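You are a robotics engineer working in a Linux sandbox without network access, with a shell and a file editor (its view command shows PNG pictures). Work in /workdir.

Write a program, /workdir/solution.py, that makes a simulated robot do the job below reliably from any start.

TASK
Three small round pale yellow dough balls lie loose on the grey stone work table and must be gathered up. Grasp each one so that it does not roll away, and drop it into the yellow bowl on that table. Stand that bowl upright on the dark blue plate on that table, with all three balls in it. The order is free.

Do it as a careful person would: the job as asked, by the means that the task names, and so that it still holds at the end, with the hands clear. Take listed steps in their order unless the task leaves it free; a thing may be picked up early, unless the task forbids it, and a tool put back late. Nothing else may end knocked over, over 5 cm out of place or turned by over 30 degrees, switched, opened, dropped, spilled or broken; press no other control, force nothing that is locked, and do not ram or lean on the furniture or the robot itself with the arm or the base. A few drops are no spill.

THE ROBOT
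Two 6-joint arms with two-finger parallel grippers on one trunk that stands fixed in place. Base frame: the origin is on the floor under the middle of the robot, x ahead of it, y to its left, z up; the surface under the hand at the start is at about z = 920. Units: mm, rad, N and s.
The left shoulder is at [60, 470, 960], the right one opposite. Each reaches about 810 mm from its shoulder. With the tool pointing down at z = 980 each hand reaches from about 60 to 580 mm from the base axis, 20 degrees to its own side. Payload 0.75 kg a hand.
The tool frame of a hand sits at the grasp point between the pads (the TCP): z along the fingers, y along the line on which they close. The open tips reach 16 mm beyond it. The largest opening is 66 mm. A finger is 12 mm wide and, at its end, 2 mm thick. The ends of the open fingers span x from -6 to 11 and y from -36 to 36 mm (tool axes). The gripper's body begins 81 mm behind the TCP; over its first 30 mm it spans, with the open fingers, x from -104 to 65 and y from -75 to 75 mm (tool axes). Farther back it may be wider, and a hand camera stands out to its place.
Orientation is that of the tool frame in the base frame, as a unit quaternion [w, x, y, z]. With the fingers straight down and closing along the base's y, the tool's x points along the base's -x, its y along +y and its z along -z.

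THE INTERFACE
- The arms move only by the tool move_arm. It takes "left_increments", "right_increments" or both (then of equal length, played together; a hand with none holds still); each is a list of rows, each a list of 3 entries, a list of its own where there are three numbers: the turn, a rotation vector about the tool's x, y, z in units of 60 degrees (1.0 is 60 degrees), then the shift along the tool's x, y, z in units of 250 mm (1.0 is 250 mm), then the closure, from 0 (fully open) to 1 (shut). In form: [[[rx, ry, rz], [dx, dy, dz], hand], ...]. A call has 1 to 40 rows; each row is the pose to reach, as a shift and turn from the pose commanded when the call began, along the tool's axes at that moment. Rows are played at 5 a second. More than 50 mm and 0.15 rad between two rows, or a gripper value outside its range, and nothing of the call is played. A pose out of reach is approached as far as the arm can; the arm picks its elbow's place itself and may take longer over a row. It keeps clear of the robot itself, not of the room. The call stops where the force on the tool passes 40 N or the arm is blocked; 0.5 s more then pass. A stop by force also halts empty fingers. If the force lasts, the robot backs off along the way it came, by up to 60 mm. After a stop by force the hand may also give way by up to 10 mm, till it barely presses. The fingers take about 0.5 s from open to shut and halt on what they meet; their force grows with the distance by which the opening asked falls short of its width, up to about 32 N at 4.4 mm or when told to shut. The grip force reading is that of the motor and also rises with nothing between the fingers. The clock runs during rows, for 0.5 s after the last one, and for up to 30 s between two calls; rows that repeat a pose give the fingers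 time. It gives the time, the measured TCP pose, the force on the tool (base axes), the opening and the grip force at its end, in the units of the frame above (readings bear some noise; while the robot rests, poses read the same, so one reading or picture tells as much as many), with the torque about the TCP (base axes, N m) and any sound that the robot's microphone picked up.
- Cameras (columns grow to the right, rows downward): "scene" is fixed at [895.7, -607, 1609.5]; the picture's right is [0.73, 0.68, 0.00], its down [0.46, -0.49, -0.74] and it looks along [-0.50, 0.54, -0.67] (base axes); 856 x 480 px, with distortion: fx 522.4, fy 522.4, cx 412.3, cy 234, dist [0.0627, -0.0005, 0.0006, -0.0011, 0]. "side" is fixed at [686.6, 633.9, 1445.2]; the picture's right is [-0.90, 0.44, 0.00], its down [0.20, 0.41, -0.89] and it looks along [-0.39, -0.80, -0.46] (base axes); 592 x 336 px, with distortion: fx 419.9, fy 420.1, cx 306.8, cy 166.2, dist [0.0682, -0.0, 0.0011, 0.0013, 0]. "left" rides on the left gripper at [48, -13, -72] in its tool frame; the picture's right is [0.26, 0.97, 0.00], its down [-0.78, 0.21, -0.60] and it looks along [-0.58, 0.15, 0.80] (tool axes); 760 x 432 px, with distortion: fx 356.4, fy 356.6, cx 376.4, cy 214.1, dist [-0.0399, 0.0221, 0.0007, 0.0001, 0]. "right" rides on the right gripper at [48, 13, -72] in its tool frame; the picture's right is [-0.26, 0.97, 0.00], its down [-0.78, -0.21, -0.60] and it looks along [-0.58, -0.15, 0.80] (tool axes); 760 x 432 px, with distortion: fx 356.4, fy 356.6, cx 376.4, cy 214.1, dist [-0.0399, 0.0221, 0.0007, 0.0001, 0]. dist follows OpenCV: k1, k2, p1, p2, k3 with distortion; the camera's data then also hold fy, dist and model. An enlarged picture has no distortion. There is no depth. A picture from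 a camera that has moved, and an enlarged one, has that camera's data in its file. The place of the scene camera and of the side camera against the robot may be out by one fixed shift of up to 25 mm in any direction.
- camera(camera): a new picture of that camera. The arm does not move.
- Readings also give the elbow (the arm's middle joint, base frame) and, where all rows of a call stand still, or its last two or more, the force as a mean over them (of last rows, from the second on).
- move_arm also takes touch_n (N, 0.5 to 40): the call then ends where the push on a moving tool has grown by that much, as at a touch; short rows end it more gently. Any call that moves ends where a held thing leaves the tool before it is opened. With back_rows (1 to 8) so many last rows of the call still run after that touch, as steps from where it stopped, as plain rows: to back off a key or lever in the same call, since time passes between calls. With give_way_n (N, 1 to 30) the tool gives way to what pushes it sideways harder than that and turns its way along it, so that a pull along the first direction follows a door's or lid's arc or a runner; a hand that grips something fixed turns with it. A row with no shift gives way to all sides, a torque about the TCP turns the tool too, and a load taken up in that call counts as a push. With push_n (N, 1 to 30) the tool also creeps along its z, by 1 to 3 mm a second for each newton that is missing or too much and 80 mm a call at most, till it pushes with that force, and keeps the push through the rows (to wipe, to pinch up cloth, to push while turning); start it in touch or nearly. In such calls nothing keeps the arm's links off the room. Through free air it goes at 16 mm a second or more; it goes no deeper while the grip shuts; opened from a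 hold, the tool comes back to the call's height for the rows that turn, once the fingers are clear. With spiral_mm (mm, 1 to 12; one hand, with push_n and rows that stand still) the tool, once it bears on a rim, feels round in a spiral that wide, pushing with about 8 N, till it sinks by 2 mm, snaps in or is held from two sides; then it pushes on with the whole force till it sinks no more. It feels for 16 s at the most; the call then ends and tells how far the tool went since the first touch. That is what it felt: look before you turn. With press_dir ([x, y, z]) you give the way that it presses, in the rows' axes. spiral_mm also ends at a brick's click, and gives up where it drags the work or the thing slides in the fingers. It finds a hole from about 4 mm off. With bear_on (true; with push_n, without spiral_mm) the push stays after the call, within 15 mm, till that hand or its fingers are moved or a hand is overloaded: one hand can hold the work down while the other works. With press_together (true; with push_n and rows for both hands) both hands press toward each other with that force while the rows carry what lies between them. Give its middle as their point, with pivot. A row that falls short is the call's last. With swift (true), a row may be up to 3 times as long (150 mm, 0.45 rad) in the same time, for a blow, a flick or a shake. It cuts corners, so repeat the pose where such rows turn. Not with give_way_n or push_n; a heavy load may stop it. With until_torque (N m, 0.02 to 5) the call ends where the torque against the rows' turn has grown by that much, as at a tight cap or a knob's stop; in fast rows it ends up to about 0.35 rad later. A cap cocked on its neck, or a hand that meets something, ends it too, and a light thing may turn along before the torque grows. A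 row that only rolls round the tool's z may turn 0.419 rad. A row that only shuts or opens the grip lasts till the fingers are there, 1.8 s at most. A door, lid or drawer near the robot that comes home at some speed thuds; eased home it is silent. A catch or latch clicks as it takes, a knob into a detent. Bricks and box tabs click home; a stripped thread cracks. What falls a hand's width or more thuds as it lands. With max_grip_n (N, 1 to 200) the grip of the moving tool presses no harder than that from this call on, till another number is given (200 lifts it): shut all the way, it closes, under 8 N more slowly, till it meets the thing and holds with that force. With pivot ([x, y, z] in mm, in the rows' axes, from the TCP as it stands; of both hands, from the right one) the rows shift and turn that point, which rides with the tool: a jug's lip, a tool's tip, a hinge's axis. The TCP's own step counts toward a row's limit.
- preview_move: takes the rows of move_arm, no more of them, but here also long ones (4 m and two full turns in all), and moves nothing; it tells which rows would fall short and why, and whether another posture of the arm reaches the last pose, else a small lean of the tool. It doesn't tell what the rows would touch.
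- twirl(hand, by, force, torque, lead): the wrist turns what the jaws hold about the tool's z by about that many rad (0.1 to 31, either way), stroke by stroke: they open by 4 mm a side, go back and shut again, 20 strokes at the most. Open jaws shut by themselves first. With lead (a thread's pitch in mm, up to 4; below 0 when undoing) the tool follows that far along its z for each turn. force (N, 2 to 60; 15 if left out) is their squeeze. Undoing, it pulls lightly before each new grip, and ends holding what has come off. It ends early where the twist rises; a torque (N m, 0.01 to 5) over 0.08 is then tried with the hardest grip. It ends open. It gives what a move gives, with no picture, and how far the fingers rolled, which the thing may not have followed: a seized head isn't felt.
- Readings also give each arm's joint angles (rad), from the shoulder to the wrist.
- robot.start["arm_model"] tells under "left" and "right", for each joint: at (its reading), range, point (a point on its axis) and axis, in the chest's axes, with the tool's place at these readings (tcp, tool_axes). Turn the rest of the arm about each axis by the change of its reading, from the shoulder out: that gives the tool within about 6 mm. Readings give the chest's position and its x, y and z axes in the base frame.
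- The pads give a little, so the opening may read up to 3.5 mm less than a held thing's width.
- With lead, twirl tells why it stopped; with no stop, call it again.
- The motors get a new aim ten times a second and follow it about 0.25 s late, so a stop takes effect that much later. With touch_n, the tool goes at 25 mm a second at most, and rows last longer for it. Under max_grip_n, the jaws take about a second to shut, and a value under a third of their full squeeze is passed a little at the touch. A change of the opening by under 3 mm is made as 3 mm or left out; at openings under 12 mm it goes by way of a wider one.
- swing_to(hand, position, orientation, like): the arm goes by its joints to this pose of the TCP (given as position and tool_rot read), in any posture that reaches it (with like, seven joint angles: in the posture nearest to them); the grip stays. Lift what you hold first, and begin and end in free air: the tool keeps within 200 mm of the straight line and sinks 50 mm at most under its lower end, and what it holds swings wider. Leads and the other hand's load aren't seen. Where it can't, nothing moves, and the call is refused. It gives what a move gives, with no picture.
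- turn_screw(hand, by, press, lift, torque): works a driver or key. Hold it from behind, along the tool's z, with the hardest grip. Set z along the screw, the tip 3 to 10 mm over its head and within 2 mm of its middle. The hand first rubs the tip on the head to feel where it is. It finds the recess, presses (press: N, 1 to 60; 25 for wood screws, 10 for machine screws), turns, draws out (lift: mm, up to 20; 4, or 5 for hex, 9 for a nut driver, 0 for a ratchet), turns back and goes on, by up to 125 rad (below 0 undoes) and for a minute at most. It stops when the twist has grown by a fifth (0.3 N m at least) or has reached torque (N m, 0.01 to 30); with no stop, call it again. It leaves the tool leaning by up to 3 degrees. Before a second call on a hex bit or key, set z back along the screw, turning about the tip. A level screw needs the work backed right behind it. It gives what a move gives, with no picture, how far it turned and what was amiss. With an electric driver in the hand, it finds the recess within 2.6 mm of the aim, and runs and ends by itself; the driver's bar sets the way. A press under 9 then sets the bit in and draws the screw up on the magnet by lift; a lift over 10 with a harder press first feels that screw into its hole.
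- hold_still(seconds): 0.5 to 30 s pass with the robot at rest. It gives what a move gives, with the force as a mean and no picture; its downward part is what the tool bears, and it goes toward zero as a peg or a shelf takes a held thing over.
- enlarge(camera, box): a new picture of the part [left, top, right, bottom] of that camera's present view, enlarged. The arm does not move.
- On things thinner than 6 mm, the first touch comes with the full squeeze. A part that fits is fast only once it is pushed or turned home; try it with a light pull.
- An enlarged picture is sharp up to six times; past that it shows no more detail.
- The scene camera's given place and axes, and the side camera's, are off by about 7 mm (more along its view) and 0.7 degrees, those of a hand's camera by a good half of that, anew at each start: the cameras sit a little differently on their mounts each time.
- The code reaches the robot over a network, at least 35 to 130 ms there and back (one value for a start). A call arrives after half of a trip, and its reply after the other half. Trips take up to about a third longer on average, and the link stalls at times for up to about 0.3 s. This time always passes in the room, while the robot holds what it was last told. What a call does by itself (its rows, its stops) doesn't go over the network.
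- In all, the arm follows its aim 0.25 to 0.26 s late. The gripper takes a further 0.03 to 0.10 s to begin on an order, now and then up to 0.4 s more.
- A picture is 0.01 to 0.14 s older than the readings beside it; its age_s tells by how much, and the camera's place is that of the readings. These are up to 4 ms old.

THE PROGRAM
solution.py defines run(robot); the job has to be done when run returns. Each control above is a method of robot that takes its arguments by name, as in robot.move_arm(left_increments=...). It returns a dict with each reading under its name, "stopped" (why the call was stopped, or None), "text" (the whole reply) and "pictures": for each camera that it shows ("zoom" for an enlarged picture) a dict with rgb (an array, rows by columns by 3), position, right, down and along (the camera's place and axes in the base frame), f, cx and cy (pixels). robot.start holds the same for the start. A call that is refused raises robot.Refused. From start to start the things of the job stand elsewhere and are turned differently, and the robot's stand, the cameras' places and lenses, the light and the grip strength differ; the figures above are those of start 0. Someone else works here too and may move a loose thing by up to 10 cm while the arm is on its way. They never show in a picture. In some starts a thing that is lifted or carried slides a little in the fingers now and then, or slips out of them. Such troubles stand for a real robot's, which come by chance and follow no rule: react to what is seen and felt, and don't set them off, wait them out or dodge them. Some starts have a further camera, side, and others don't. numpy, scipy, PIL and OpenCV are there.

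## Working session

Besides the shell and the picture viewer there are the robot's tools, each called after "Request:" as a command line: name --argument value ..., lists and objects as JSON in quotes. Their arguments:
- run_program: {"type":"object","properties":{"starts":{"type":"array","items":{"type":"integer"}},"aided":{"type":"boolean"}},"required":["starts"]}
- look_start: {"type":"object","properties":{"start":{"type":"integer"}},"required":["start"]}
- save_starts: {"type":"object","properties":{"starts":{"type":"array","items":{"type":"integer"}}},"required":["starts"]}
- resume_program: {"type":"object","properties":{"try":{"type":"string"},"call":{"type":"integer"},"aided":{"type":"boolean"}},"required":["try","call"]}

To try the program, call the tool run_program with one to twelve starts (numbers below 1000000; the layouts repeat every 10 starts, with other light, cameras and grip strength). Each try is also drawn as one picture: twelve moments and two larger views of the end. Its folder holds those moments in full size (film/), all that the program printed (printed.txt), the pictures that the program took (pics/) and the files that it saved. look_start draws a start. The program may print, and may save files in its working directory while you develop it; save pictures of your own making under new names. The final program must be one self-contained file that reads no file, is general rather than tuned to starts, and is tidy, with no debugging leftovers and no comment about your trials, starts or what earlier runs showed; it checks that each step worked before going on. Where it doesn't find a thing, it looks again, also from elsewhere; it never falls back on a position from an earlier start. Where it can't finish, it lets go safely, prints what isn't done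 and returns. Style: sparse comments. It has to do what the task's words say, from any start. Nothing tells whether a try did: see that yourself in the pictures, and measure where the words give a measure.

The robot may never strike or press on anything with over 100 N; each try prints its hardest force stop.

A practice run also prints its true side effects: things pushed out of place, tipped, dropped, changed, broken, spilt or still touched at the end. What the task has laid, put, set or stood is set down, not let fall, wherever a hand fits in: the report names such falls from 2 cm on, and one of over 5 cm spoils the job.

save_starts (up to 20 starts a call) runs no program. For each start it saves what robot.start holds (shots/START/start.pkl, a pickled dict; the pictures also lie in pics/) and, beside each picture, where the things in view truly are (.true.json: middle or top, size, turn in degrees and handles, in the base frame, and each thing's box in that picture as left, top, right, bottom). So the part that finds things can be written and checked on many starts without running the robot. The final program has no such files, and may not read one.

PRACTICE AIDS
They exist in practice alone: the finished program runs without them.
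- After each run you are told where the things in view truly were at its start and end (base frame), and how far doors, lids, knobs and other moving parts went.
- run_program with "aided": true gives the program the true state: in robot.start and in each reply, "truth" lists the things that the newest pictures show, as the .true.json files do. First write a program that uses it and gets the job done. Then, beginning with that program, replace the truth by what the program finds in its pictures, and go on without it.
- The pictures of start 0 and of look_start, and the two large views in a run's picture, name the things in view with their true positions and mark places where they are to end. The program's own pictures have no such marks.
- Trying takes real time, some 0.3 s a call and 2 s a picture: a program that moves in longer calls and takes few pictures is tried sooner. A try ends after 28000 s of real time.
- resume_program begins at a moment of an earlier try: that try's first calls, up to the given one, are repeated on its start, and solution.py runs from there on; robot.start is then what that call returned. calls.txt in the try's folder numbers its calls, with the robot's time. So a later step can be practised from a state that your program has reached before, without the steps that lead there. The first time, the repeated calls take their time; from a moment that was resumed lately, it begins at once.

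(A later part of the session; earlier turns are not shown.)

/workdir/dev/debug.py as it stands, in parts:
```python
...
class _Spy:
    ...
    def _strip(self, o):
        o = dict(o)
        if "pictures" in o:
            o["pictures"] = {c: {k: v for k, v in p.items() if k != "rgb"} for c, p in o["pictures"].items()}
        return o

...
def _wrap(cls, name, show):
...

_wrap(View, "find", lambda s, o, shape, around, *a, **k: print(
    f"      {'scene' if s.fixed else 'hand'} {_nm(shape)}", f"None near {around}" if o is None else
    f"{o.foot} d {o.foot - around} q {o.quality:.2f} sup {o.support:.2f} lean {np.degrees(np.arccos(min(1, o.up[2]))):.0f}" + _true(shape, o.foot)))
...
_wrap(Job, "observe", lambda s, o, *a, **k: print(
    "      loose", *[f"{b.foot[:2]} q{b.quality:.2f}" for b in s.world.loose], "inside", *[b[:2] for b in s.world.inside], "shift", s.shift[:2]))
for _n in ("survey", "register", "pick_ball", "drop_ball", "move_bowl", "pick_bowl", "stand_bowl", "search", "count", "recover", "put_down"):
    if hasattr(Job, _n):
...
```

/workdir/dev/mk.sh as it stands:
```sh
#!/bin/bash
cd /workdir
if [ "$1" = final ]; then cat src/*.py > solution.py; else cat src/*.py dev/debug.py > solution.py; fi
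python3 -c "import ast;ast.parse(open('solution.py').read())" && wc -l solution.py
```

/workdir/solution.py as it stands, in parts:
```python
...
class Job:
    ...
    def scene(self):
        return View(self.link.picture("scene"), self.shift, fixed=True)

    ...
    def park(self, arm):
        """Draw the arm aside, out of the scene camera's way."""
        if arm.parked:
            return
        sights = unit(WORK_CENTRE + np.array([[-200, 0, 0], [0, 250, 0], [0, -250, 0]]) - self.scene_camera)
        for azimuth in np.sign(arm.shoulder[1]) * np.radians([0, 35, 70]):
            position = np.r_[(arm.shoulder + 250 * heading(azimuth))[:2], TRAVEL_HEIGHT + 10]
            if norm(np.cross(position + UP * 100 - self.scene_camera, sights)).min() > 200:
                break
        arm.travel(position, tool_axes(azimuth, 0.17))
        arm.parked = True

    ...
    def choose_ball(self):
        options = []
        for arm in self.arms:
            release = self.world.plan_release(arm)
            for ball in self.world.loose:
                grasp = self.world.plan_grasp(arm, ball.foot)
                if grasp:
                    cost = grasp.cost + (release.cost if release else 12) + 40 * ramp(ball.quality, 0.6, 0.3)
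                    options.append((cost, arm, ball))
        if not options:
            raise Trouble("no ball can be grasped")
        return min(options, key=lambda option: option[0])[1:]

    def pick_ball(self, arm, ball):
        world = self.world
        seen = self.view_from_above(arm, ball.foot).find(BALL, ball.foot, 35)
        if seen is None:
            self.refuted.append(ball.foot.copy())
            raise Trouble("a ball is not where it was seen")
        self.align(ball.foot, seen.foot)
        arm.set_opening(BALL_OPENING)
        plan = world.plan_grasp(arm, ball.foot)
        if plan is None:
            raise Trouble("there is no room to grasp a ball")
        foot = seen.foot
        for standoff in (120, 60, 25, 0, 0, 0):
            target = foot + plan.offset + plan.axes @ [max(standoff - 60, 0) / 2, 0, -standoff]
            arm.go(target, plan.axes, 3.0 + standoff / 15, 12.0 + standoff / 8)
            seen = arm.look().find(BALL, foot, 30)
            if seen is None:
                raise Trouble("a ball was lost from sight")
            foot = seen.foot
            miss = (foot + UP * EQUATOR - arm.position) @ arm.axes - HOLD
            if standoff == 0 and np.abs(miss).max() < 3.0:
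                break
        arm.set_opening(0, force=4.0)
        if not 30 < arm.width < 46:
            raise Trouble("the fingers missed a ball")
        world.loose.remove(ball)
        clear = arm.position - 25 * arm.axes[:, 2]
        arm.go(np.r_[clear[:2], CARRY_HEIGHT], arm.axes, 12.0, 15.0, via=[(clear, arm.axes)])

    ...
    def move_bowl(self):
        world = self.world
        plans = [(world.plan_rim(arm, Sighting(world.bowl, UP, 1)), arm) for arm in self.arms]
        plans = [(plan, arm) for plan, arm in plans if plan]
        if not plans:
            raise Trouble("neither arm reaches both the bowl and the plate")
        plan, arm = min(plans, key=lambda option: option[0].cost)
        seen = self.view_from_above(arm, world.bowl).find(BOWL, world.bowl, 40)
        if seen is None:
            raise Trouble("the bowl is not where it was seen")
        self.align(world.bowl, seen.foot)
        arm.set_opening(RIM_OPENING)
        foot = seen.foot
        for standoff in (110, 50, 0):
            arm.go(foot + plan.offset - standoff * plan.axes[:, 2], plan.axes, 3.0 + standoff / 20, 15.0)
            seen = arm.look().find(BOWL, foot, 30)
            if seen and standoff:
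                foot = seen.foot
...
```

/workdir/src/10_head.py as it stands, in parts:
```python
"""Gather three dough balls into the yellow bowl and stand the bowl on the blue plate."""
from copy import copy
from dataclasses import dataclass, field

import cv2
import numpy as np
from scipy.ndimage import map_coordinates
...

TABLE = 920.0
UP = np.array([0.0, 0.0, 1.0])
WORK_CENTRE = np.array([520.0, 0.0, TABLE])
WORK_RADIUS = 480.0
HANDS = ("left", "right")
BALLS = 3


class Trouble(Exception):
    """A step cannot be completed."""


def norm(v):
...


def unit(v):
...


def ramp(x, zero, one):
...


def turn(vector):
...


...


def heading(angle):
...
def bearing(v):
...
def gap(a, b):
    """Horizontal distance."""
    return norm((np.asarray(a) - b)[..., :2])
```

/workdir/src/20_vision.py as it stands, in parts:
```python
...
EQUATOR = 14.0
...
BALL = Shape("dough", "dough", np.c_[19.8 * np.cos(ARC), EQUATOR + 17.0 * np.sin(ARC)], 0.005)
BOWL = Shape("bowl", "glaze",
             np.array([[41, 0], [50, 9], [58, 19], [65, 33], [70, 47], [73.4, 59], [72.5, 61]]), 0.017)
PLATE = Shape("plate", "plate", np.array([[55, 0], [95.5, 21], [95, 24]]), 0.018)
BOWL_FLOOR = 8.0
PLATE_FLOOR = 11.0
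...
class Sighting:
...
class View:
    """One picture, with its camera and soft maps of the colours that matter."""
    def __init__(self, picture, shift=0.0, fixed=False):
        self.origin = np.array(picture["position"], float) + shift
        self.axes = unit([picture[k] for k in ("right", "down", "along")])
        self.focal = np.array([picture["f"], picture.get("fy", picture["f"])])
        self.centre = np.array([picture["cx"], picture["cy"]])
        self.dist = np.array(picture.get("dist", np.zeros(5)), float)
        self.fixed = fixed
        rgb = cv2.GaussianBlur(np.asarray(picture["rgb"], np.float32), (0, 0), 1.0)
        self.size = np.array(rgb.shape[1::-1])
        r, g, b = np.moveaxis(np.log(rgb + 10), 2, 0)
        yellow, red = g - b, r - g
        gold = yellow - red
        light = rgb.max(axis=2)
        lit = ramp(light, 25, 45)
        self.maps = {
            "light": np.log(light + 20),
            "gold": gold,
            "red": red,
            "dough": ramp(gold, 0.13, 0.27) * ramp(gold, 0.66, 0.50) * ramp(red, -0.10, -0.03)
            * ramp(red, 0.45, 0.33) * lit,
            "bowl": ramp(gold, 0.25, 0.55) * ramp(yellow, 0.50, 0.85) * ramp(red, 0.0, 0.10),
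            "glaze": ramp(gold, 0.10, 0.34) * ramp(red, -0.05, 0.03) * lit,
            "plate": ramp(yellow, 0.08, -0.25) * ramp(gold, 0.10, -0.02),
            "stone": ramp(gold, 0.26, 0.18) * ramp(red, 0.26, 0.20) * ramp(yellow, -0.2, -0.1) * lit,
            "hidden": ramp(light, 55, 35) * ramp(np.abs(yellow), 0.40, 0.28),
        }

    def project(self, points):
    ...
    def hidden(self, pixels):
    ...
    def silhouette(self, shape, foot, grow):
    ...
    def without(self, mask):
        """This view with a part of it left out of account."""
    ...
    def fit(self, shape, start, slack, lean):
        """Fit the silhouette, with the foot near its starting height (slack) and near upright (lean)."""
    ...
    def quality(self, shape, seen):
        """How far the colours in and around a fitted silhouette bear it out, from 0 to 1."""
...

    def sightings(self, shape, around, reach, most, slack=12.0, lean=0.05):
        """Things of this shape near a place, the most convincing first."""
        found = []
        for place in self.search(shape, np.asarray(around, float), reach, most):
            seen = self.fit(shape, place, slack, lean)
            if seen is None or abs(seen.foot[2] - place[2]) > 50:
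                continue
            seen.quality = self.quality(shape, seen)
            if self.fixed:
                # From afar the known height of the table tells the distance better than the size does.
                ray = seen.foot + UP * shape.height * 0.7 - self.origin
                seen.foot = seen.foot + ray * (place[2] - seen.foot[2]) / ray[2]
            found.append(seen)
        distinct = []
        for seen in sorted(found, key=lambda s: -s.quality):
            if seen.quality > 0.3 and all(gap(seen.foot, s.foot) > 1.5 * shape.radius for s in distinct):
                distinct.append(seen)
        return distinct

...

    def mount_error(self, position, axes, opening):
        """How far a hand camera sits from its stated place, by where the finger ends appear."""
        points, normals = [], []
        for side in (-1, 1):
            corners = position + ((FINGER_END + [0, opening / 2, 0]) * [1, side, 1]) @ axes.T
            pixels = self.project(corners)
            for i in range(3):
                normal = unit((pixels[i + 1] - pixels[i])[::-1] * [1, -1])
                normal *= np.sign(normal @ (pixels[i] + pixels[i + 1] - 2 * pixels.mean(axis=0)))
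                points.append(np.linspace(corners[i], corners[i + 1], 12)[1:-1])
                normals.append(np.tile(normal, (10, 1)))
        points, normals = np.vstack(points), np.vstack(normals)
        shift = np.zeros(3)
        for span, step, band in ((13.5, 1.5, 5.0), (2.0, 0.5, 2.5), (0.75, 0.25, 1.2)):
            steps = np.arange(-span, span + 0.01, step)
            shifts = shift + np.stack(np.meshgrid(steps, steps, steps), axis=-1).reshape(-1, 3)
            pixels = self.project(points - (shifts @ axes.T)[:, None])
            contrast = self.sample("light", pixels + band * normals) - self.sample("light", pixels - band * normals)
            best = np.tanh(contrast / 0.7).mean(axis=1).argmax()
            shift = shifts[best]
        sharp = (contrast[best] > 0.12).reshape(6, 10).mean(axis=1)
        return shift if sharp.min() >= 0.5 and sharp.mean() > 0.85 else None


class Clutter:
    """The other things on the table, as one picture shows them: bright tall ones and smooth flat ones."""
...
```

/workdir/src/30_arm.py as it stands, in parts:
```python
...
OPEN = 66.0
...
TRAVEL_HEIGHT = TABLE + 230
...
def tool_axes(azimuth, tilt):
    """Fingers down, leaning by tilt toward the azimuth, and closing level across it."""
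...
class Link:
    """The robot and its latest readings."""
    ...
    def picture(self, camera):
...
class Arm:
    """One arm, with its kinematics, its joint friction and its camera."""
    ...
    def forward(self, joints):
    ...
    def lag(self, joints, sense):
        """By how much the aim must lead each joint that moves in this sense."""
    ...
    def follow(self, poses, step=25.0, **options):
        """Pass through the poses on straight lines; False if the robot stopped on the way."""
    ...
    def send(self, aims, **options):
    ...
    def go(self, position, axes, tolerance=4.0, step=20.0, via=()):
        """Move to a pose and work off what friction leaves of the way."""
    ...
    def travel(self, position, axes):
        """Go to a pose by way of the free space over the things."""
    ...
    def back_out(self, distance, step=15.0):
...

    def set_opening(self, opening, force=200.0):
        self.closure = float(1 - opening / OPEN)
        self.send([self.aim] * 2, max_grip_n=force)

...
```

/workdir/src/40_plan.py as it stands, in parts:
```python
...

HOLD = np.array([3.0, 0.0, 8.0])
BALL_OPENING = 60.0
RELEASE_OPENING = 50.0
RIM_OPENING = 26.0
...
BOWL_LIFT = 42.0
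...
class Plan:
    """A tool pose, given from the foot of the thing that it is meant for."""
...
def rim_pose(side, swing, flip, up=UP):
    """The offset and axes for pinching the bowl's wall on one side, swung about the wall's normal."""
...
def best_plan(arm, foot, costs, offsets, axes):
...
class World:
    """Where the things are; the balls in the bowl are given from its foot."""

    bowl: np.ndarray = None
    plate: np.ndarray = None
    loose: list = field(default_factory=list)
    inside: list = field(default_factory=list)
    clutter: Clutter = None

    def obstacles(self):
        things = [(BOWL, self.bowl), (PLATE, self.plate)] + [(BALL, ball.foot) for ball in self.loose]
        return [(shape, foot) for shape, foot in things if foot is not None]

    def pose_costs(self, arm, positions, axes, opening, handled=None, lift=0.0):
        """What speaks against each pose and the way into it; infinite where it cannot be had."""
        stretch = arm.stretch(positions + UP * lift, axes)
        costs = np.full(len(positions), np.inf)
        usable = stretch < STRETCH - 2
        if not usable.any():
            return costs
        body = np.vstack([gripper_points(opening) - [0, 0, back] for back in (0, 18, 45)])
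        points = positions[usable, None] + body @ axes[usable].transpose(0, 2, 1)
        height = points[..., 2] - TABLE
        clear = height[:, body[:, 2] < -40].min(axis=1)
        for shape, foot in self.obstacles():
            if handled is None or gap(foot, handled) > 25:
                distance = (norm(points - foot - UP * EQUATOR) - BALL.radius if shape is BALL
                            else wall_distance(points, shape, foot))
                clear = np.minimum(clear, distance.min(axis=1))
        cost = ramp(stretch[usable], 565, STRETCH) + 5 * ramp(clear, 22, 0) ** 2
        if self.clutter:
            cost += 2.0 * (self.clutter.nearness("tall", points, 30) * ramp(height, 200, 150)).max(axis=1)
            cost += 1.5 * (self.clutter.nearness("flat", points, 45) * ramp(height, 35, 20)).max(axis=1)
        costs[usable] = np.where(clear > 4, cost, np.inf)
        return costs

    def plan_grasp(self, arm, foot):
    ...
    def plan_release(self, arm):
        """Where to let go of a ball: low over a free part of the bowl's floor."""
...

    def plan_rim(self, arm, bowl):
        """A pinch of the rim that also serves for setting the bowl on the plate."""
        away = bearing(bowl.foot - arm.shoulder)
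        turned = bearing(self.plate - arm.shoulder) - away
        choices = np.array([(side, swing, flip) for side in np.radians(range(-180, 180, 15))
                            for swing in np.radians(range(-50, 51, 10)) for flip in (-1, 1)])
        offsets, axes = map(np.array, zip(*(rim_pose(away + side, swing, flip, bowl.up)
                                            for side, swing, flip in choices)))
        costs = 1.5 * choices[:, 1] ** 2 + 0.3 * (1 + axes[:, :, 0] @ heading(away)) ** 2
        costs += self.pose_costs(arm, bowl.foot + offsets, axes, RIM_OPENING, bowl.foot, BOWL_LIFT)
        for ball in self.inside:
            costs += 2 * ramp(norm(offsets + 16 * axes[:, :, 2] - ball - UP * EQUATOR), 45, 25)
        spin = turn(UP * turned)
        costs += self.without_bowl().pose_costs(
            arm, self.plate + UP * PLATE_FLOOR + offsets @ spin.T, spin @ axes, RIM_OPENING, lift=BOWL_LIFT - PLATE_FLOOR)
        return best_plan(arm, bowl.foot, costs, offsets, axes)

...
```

View /workdir/dev/z.png

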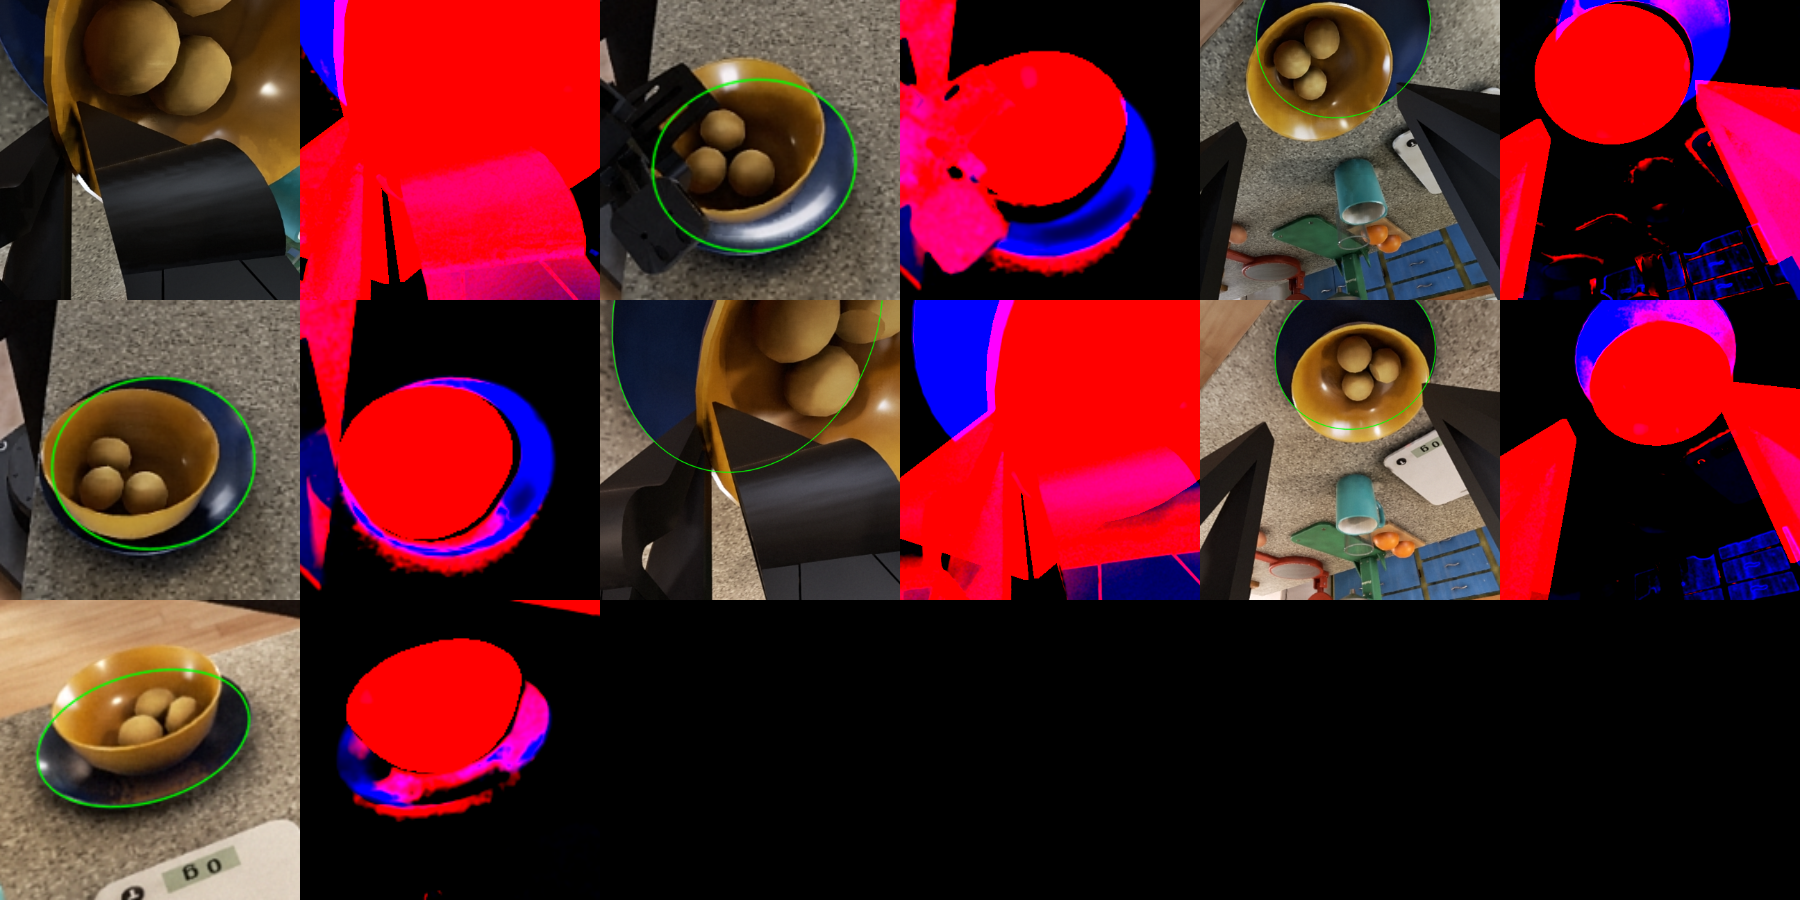

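```bash
cd /workdir; python3 - <<'E'
s=open('src/20_vision.py').read()
a=s.index("    def sightings(self"); b=s.index("    def mount_error(")
s=s[:a]+'''    def fits(self, shape, around, reach, most, slack=12.0, lean=0.05):
        for place in self.search(shape, np.asarray(around, float), reach, most):
            seen = self.fit(shape, place, slack, lean)
            if seen is None or norm(seen.foot - place) > 50:
                continue
            seen.quality = self.quality(shape, seen)
            if self.fixed:
                # From afar the known height of the table tells the distance better than the size does.
                ray = seen.foot + UP * shape.height * 0.7 - self.origin
                seen.foot = seen.foot + ray * (place[2] - seen.foot[2]) / ray[2]
            yield seen

    def sightings(self, shape, around, reach, most, **priors):
        """Things of this shape near a place, the most convincing first."""
        distinct = []
        for seen in sorted(self.fits(shape, around, reach, most, **priors), key=lambda s: -s.quality):
            if seen.quality > 0.3 and all(gap(seen.foot, s.foot) > 1.5 * shape.radius for s in distinct):
                distinct.append(seen)
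        return distinct

    def find(self, shape, around, reach, **priors):
        found = [seen for seen in self.sightings(shape, around, reach, 3, **priors) if seen.quality > 0.42]
        return max(found, key=lambda seen: seen.quality - gap(seen.foot, around) / (2 * reach), default=None)

    def glimpse(self, shape, around, reach):
        """A thing that is known to be about, of which little may show."""
        return next((seen for seen in self.fits(shape, around, reach, 1) if seen.support > 0.14), None)

'''+s[b:]
open('src/20_vision.py','w').write(s)

s=open('src/30_arm.py').read()
s=s.replace('''    def set_opening(self''','''    def press_down(self, position, axes):
        """Lower a load onto what lies at or above this height, then stop pushing."""
        bias = self.bias
        self.follow([(position, axes)], 5.0)
        self.bias = bias
        self.send([self.forward(self.joints + self.lag(self.joints, 0))[:2]])

    def set_opening(self''')
open('src/30_arm.py','w').write(s)

s=open('src/40_plan.py').read()
s=s.replace("HOLD = np.array([3.0, 0.0, 8.0])","HOLD = np.array([3.0, 0.0, 6.5])")
open('src/40_plan.py','w').write(s)
E
cat > src/50_job.py <<'E'
# ---------------------------------------------------------------- the job

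CARRY_HEIGHT = TABLE + 100
CENTRED = 16.0
ROUNDS = 16
SEARCH_PLACES = np.array([[x, y, TABLE] for x, y in (
    (420, 120), (560, 180), (400, 270), (560, 20), (380, -60), (520, -200), (400, -270), (640, -330), (250, -1))])


class SceneCamera:
    """The fixed camera; its true place is worked out from what the hand cameras see of the same things."""

    def __init__(self, link):
        self.link = link
        self.stated = np.array(link.robot.start["pictures"]["scene"]["position"], float)
        self.shift = np.zeros(3)
        self.rows, self.values = [np.diag([1 / 40, 1 / 40, 1 / 18])], [np.zeros(3)]

    def look(self):
        return View(self.link.picture("scene"), self.shift, fixed=True)

    def drift(self, foot):
        ray = foot - self.stated - self.shift
        return np.c_[np.eye(2), -ray[:2] / ray[2]]

    def correct(self, world, known, seen, error):
        self.rows.append(self.drift(known) / error)
        self.values.append(((seen - known)[:2] + self.drift(known) @ self.shift) / error)
        change = np.linalg.lstsq(np.vstack(self.rows), np.concatenate(self.values), rcond=None)[0] - self.shift
        for foot in [foot for _, foot in world.obstacles()] + world.refuted:
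            foot[:2] += self.drift(foot) @ change
        world.clutter.view.origin = world.clutter.view.origin + change
        self.shift = self.shift + change


class Job:
    def __init__(self, robot):
        self.link = Link(robot)
        self.arms = [Arm(self.link, hand) for hand in HANDS]
        self.scene = SceneCamera(self.link)
        self.world = World()
        self.searches = 0
        self.stands = 0

    def nearest_arm(self, place):
        return min(self.arms, key=lambda arm: gap(arm.shoulder, place))

    def park(self, arm):
        """Draw the arm aside, out of the scene camera's way."""
        if arm.parked:
            return
        sights = unit(WORK_CENTRE + np.array([[-200, 0, 0], [0, 250, 0], [0, -250, 0]]) - self.scene.stated)
        for azimuth in np.sign(arm.shoulder[1]) * np.radians([0, 35, 70]):
            position = np.r_[(arm.shoulder + 250 * heading(azimuth))[:2], TRAVEL_HEIGHT + 10]
            if norm(np.cross(position + UP * 100 - self.scene.stated, sights)).min() > 200:
                break
        arm.travel(position, tool_axes(azimuth, 0.17))
        arm.parked = True

    def look_down(self, arm, place):
        for other in self.arms:
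            if other is not arm:
                self.park(other)
        away = bearing(place - arm.shoulder)
        reach = max(gap(place, arm.shoulder) - 100, 220)
        arm.travel(np.r_[(arm.shoulder + reach * heading(away))[:2], TRAVEL_HEIGHT], tool_axes(away, 0.17))
        return arm.look()

    def observe(self, view, around=WORK_CENTRE, reach=WORK_RADIUS):
        """Take in a picture: the scene camera's renews what is known, a hand camera's only adds to it."""
        world = self.world
        for name, shape in (("bowl", BOWL), ("plate", PLATE)):
            known = getattr(world, name)
            seen = (view.find(shape, around, reach) if known is None else
                    view.find(shape, on_table(known), 150) if view.fixed else None)
            if seen:
                setattr(world, name, on_table(seen.foot))
                if shape is BOWL and world.served:
                    ray = world.bowl + UP * BOWL.height - view.origin
                    world.bowl += (ray / ray[2] if view.fixed else UP) * PLATE_FLOOR
            if shape is BOWL and world.bowl is not None:
                view = view.without(view.silhouette(BOWL, world.bowl, 3))
        seen = [Sighting(on_table(ball.foot), UP, ball.support, ball.quality)
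                for ball in view.sightings(BALL, around, reach, 25 if view.fixed else 8, slack=3 if view.fixed else 12)
                if gap(ball.foot, self.nearest_arm(ball.foot).shoulder) < 830
                and all(gap(ball.foot, place) > 25 for place in world.refuted)]
        if view.fixed:
            first, then = seen, [ball for ball in world.loose
                                 if view.hidden(view.project(ball.foot[None] + UP * EQUATOR))[0] > 0.5]
        else:
            first, then = world.loose, [ball for ball in seen if ball.quality > 0.5]
        world.loose = first + [ball for ball in then if all(gap(ball.foot, other.foot) > 38 for other in first)]

    def search(self, found):
        """Look the table over with the hand cameras till something missing is found."""
        for place in SEARCH_PLACES:
            if found():
                break
            self.observe(self.look_down(self.nearest_arm(place), place), place, 220)

    def survey(self):
        """Find the things afresh, and see from above what is in the bowl and what it stands on."""
        world = self.world
        for arm in self.arms:
            self.park(arm)
        view = self.scene.look()
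        self.observe(view)
        world.clutter = Clutter(view, world.obstacles())
        self.search(lambda: world.bowl is not None and world.plate is not None)
        if world.bowl is None:
            raise Trouble("the bowl is not to be found")
        view = self.look_down(self.nearest_arm(world.bowl), world.bowl)
        bowl = view.find(BOWL, world.bowl, 110, lean=0.1)
        if bowl is None:
            world.bowl = None
            raise Trouble("the bowl is not where it was seen")
        self.observe(self.scene.look())
        if gap(bowl.foot, world.bowl) < 100:
            self.scene.correct(world, world.bowl, bowl.foot, 20.0)
        world.bowl_up = bowl.up if bowl.up[2] < np.cos(0.14) else UP
        view.origin = view.origin + world.bowl - bowl.foot
        if world.served:
            plate = view.without(view.silhouette(BOWL, world.bowl, 4)).glimpse(PLATE, on_table(world.bowl), 90)
            if plate:
                world.plate = on_table(plate.foot)
        self.observe(view, on_table(world.bowl), 260)

    def choose_ball(self, balls):
        options = []
        for arm in self.arms:
            release = self.world.plan_release(arm)
            for ball in balls:
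                grasp = self.world.plan_grasp(arm, ball.foot)
                if grasp:
                    cost = grasp.cost + (release.cost if release else 12) + 40 * ramp(ball.quality, 0.6, 0.3)
                    options.append((cost, arm, ball))
        if not options:
            self.world.refuted += [ball.foot for ball in balls]
            raise Trouble("no ball can be grasped")
        return min(options, key=lambda option: option[0])[1:]

    def pick_ball(self, arm, ball):
        world = self.world
        view = self.look_down(arm, ball.foot)
        seen = view.find(BALL, ball.foot, 50)
        world.loose = [other for other in world.loose if seen or other is not ball]
        if seen is None:
            world.refuted.append(ball.foot)
            raise Trouble("a ball is not where it was seen")
        view.origin = view.origin + ball.foot - seen.foot
        self.observe(view, ball.foot, 160)
        plan = world.plan_grasp(arm, ball.foot)
        if plan is None:
            raise Trouble("there is no room to grasp a ball")
        arm.set_opening(BALL_OPENING)
        foot = on_table(seen.foot + ball.foot) / [2, 2, 1]
        for standoff in (120, 60, 25, 0, 0, 0):
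            target = foot + plan.offset + plan.axes @ [max(standoff - 60, 0) / 2, 0, -standoff]
            arm.go(target, plan.axes, 3.0 + standoff / 15, 12.0 + standoff / 8)
            seen = arm.look().find(BALL, foot, 20 + standoff / 5)
            if seen is None:
                raise Trouble("a ball was lost from sight")
            foot = seen.foot
            miss = (foot + UP * EQUATOR - arm.position) @ arm.axes - HOLD
            if standoff == 0 and np.abs(miss).max() < 3.0:
                break
        if gap(foot, ball.foot) < 30:
            self.scene.correct(world, ball.foot, foot, 5.0)
        arm.set_opening(0, force=4.0)
        if not holds_ball(arm):
            raise Trouble("the fingers missed a ball")
        world.loose = [other for other in world.loose if other is not ball]
        return foot

    def drop_ball(self, arm):
        world = self.world
        clear = arm.position - 25 * arm.axes[:, 2]
        arm.go(np.r_[clear[:2], CARRY_HEIGHT], arm.axes, 12.0, 15.0, via=[(clear, arm.axes)])
        self.observe(self.scene.look())
        for _ in range(3):
            plan = world.plan_release(arm)
            if plan is None:
                raise Trouble(f"the bowl is beyond the {arm.hand} arm")
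            hover = world.bowl + plan.offset - 20 * plan.axes[:, 2]
            arm.go(np.r_[hover[:2], max(hover[2], world.bowl[2] + 112)], plan.axes, 12.0, 25.0)
            view = arm.look()
            held = arm.position + arm.axes @ HOLD - UP * EQUATOR
            seen = view.without(view.silhouette(BALL, held, 8)).find(BOWL, world.bowl, 45, slack=6)
            if seen:
                break
            self.observe(self.scene.look())
        else:
            raise Trouble("the bowl was lost from sight")
        if gap(seen.foot, world.bowl) < 30:
            self.scene.correct(world, world.bowl, seen.foot, 7.0)
        arm.go(seen.foot + plan.offset, plan.axes, 6.0, 15.0)
        if not holds_ball(arm):
            raise Trouble("a ball slipped away")
        arm.set_opening(RELEASE_OPENING)
        world.inside.append((plan.offset + plan.axes @ HOLD) * [1, 1, 0] + UP * BOWL_FLOOR)

    def put_ball_down(self, arm, origin):
        """Set a held ball on the table, if possible where the other hand can take it on."""
        world, other = self.world, self.arms[arm is self.arms[0]]
        options = []
        for distance in range(0, 301, 20):
            spot = origin + heading(bearing(world.bowl - origin)) * distance
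            if gap(spot, world.bowl) < BOWL.radius + 35:
                break
            if distance == 0 or all(gap(spot, foot) > shape.radius + 35 for shape, foot in world.obstacles()):
                plan, onward = world.plan_grasp(arm, spot), world.plan_grasp(other, spot)
                if plan:
                    options.append((plan.cost + (onward.cost if onward else 12), spot + plan.offset, plan.axes))
        _, position, axes = min(options, key=lambda option: option[0], default=(0, origin + UP * 20, arm.axes))
        above = position - 25 * axes[:, 2]
        arm.go(above, axes, 5.0, 15.0, via=[(np.r_[above[:2], CARRY_HEIGHT], axes)])
        arm.go(position + UP, axes, 4.0, 8.0)
        arm.set_opening(BALL_OPENING)

    def gather(self, balls):
        arm, ball = self.choose_ball(balls)
        origin = self.pick_ball(arm, ball)
        try:
            self.drop_ball(arm)
        finally:
            if holds_ball(arm):
                self.put_ball_down(arm, origin)

    def pick_bowl(self):
        """Pinch the rim; gives the arm, the bowl's foot, and the hand's pose on the bowl if that stood upright."""
        world = self.world
        plans = [(plan, arm) for arm in self.arms if (plan := world.plan_rim(arm))]
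        if not plans:
            raise Trouble("neither arm reaches both the bowl and the plate")
        plan, arm = min(plans, key=lambda option: option[0].cost)
        self.look_down(arm, world.bowl)
        arm.set_opening(RIM_OPENING)
        foot = world.bowl.copy()
        for standoff in (125, 55):
            arm.go(foot + plan.offset - standoff * plan.axes[:, 2], plan.axes, 3.0 + standoff / 20, 20.0)
            seen = arm.look().find(BOWL, foot, 35, slack=6)
            if seen is None:
                raise Trouble("the bowl was lost from sight")
            foot = seen.foot
        if gap(foot, world.bowl) < 30:
            self.scene.correct(world, world.bowl, foot, 4.0)
        arm.go(foot + plan.offset, plan.axes, 3.0, 10.0)
        arm.look()
        arm.set_opening(0)
        if not holds_bowl(arm):
            raise Trouble("the fingers missed the bowl's rim")
        right = turn(np.cross(world.bowl_up, UP))
        return arm, foot, Plan(0.0, right @ (arm.position - foot), right @ arm.axes)

    def plate_under(self, arm, bowl):
        """The plate as it shows past the held bowl."""
        for look in (arm.look, self.scene.look):
            view = look()
            view = view.without(view.silhouette(BOWL, bowl, 7))
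            seen = view.glimpse(PLATE, self.world.plate, 30)
            if seen and gap(seen.foot, self.world.plate) < 22:
                return on_table(seen.foot)
        return None

    def carry_bowl(self, arm, grip, aside, level):
        """Bring the held bowl over the plate; gives the pose that stands it there."""
        world = self.world
        for _ in range(3):
            arm.go(aside + grip.offset, grip.axes, 8.0, 10.0)
            view = self.scene.look()
            seen = view.without(view.silhouette(BOWL, aside, 7)).find(PLATE, world.plate, 150)
            if seen:
                world.plate = on_table(seen.foot)
            plan = world.plan_stand(arm, grip, aside)
            if plan is None:
                raise Trouble(f"the plate is beyond the {arm.hand} arm")
            over = np.r_[world.plate[:2], aside[2]]
            arm.go(over + plan.offset, plan.axes, 6.0, 15.0)
            if not holds_bowl(arm):
                raise Trouble("the bowl slipped away")
            plate = self.plate_under(arm, over)
            if plate is not None:
                world.plate = (world.plate + plate) / 2
                break
        return np.r_[world.plate[:2], level + PLATE_FLOOR] + plan.offset, plan.axes

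    def serve(self):
        world = self.world
        arm, foot, grip = self.pick_bowl()
        level = foot[2] + TABLE - world.bowl[2]
        aside = np.r_[foot[:2], level + BOWL_LIFT]
        position, axes = foot + grip.offset, grip.axes
        try:
            position, axes = self.carry_bowl(arm, grip, aside, level)
            world.bowl = world.plate + UP * PLATE_FLOOR
            self.stands += 1
        except Trouble:
            world.bowl = None
            raise
        finally:
            if holds_bowl(arm):
                arm.go(np.r_[position[:2], aside[2] + grip.offset[2] - 4], axes, 6.0, 15.0)
                arm.press_down(position - UP * 7, axes)
                arm.look()

    def let_go(self):
        for arm in self.arms:
            if arm.position[2] < TRAVEL_HEIGHT - 30:
                if arm.width < RIM_OPENING - 3:
                    arm.set_opening(RIM_OPENING)
                arm.back_out(60)
            if arm.width < OPEN - 2:
                arm.set_opening(OPEN)

    def step(self):
        """Do the next thing that is left to do; False if there is none."""
        world = self.world
        self.survey()
        missing = len(world.inside) < BALLS
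        if missing and not world.loose and self.searches < 2:
            self.searches += 1
            world.refuted.clear()
            self.search(lambda: world.loose)
        balls = [ball for ball in world.loose if missing or ball.quality > 0.65]
        if balls:
            self.gather(balls)
        elif world.plate is not None and gap(world.bowl, world.plate) > CENTRED + 4 * self.stands:
            self.serve()
        else:
            return False
        return True

    def run(self):
        for _ in range(ROUNDS):
            try:
                if not self.step():
                    break
            except Trouble as trouble:
                print(f"Looking again: {trouble}.")
            self.let_go()
        for arm in self.arms:
            self.park(arm)
        if len(self.world.inside) < BALLS:
            print(f"Not done: only {len(self.world.inside)} of the {BALLS} balls are in the bowl.")
        if not self.world.served:
            print("Not done: the bowl does not stand on the plate.")


def holds_ball(arm):
    return arm.closure > 0.9 and 30 < arm.width < 46


def holds_bowl(arm):
    return arm.closure > 0.9 and 1.0 < arm.width < 12


def run(robot):
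    Job(robot).run()
E
python3 - <<'E'
s=open('/workdir/src/40_plan.py').read()
s=s.replace('''    clutter: Clutter = None

''','''    refuted: list = field(default_factory=list)
    bowl_up: np.ndarray = field(default_factory=UP.copy)
    clutter: Clutter = None

    @property
    def served(self):
        return self.bowl is not None and self.plate is not None and gap(self.bowl, self.plate) < 90

''',1)
a=s.index("    def plan_rim(")
s=s[:a]+'''    def plan_rim(self, arm):
        """A pinch of the rim that also serves for standing the bowl on the plate."""
        away = bearing(self.bowl - arm.shoulder)
        choices = np.array([(away + side, swing, flip) for side in np.radians(range(-180, 180, 15))
                            for swing in np.radians(range(-50, 51, 10)) for flip in (-1, 1)])
        offsets, axes = map(np.array, zip(*(rim_pose(*choice, self.bowl_up) for choice in choices)))
        costs = 1.5 * choices[:, 1] ** 2 + 0.3 * (1 + axes[:, :, 0] @ heading(away)) ** 2
        for ball in self.inside:
            costs += 2 * ramp(norm(offsets + 16 * axes[:, :, 2] - ball - UP * EQUATOR), 45, 25)
        spin = turn(UP * (bearing(self.plate - arm.shoulder) - away))
        rest = replace(self, bowl=None)
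        costs += rest.pose_costs(arm, self.bowl + offsets, axes, RIM_OPENING, lift=BOWL_LIFT)
        costs += rest.pose_costs(arm, self.plate + UP * PLATE_FLOOR + offsets @ spin.T, spin @ axes, RIM_OPENING,
                                 lift=BOWL_LIFT - PLATE_FLOOR)
        return best_plan(arm, self.bowl, costs, offsets, axes)

    def plan_stand(self, arm, grip, origin):
        """How to turn the held bowl about the vertical on its way to the plate."""
        foot = self.plate + UP * PLATE_FLOOR
        swings = np.radians(range(-60, 61, 10))
        turned = bearing(foot - arm.shoulder) - bearing(origin - arm.shoulder)
        spins = np.array([turn(UP * (turned + swing)) for swing in swings])
        offsets, axes = spins @ grip.offset, spins @ grip.axes
        costs = swings ** 2 + replace(self, bowl=None).pose_costs(arm, foot + offsets, axes, RIM_OPENING, lift=20)
        return best_plan(arm, foot, costs, offsets, axes)


'''
s=s.replace("        if self.clutter:\n            cost += 2.0","        cost += 2.0").replace("            cost += 1.5 * (self.clutter","        cost += 1.5 * (self.clutter")
s=s.replace("if handled is None or gap(foot, handled) > 25:","if shape is not BALL or handled is None or gap(foot, handled) > 25:")
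open('/workdir/src/40_plan.py','w').write(s)
s=open('/workdir/src/10_head.py').read()
s=s.replace("import dataclass, field","import dataclass, field, replace")
s=s.replace('''    return norm((np.asarray(a) - b)[..., :2])
''','''    return norm((np.asarray(a) - b)[..., :2])


def on_table(point):
    return np.r_[point[:2], TABLE]
''')
open('/workdir/src/10_head.py','w').write(s)
s=open('/workdir/dev/debug.py').read()
s=s.replace('"shift", s.shift[:2]','"shift", s.scene.shift')
s=s.replace('"move_bowl", "pick_bowl", "stand_bowl", "search", "count", "recover", "put_down"','"pick_bowl", "carry_bowl", "let_go", "put_ball_down"')
s=s.replace('_wrap(View, "find", lambda','for _m in ("find", "glimpse"):\n  _wrap(View, _m, lambda').replace("*a, **k: print(\n    f\"      {'scene'","*a, _m=_m, **k: print(\n    f\"      {_m} {'scene'")
open('/workdir/dev/debug.py','w').write(s)
E
dev/mk.sh; python3 dev/t1.py 0 40 scene
```

```text
1171 solution.py
0 scene  off [-45.  14.] spread 18
1 scene  balls1 off [-2. -3.] spread 3
5 scene  second bowl 0.46/1.00 off [-4. 11.] spread 3
8 scene  second bowl 0.35/0.94 off [-2.  9.] spread 3
10 scene  second bowl 0.63/1.00 off [-30. -18.] spread 6
11 scene  second bowl 0.47/0.95 off [-0. 12.] spread 4
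14 scene  second bowl 0.47/0.86 off [ -3. -18.] spread 4
16 scene  off [-33.  11.] spread 10
18 scene  second bowl 0.48/1.00 off [15. -2.] spread 4
19 scene  off [-4.  7.] spread 10
21 scene  second bowl 0.43/1.00 off [ 4. -0.] spread 4
23 scene  second bowl 0.38/1.00 off [-15.   9.] spread 3
26 scene  off [-37. -15.] spread 11
27 scene  second bowl 0.72/1.00 off [-35. -23.] spread 9
37 scene  second bowl 0.54/0.95 off [  1. -10.] spread 9
38 scene  second bowl 0.45/0.93 off [-6.  8.] spread 5
good [0.31 0.47 0.55 0.88] {'bowl': array([0.58, 0.76, 0.88, 0.98]), 'plate': array([0.52, 0.61, 0.67, 0.77])}
23
[[   0.58   13.    355.46  -93.63]
 [   0.56   31.    399.18 -143.15]
 [   0.53   28.    566.04  386.61]
 [   0.53   16.    368.34  -68.06]
 [   0.52    2.    386.75   -0.4 ]
 [   0.5    28.    616.8   409.95]
 [   0.5    27.    317.34 -154.05]
 [   0.49   28.    419.18 -138.95]]
```

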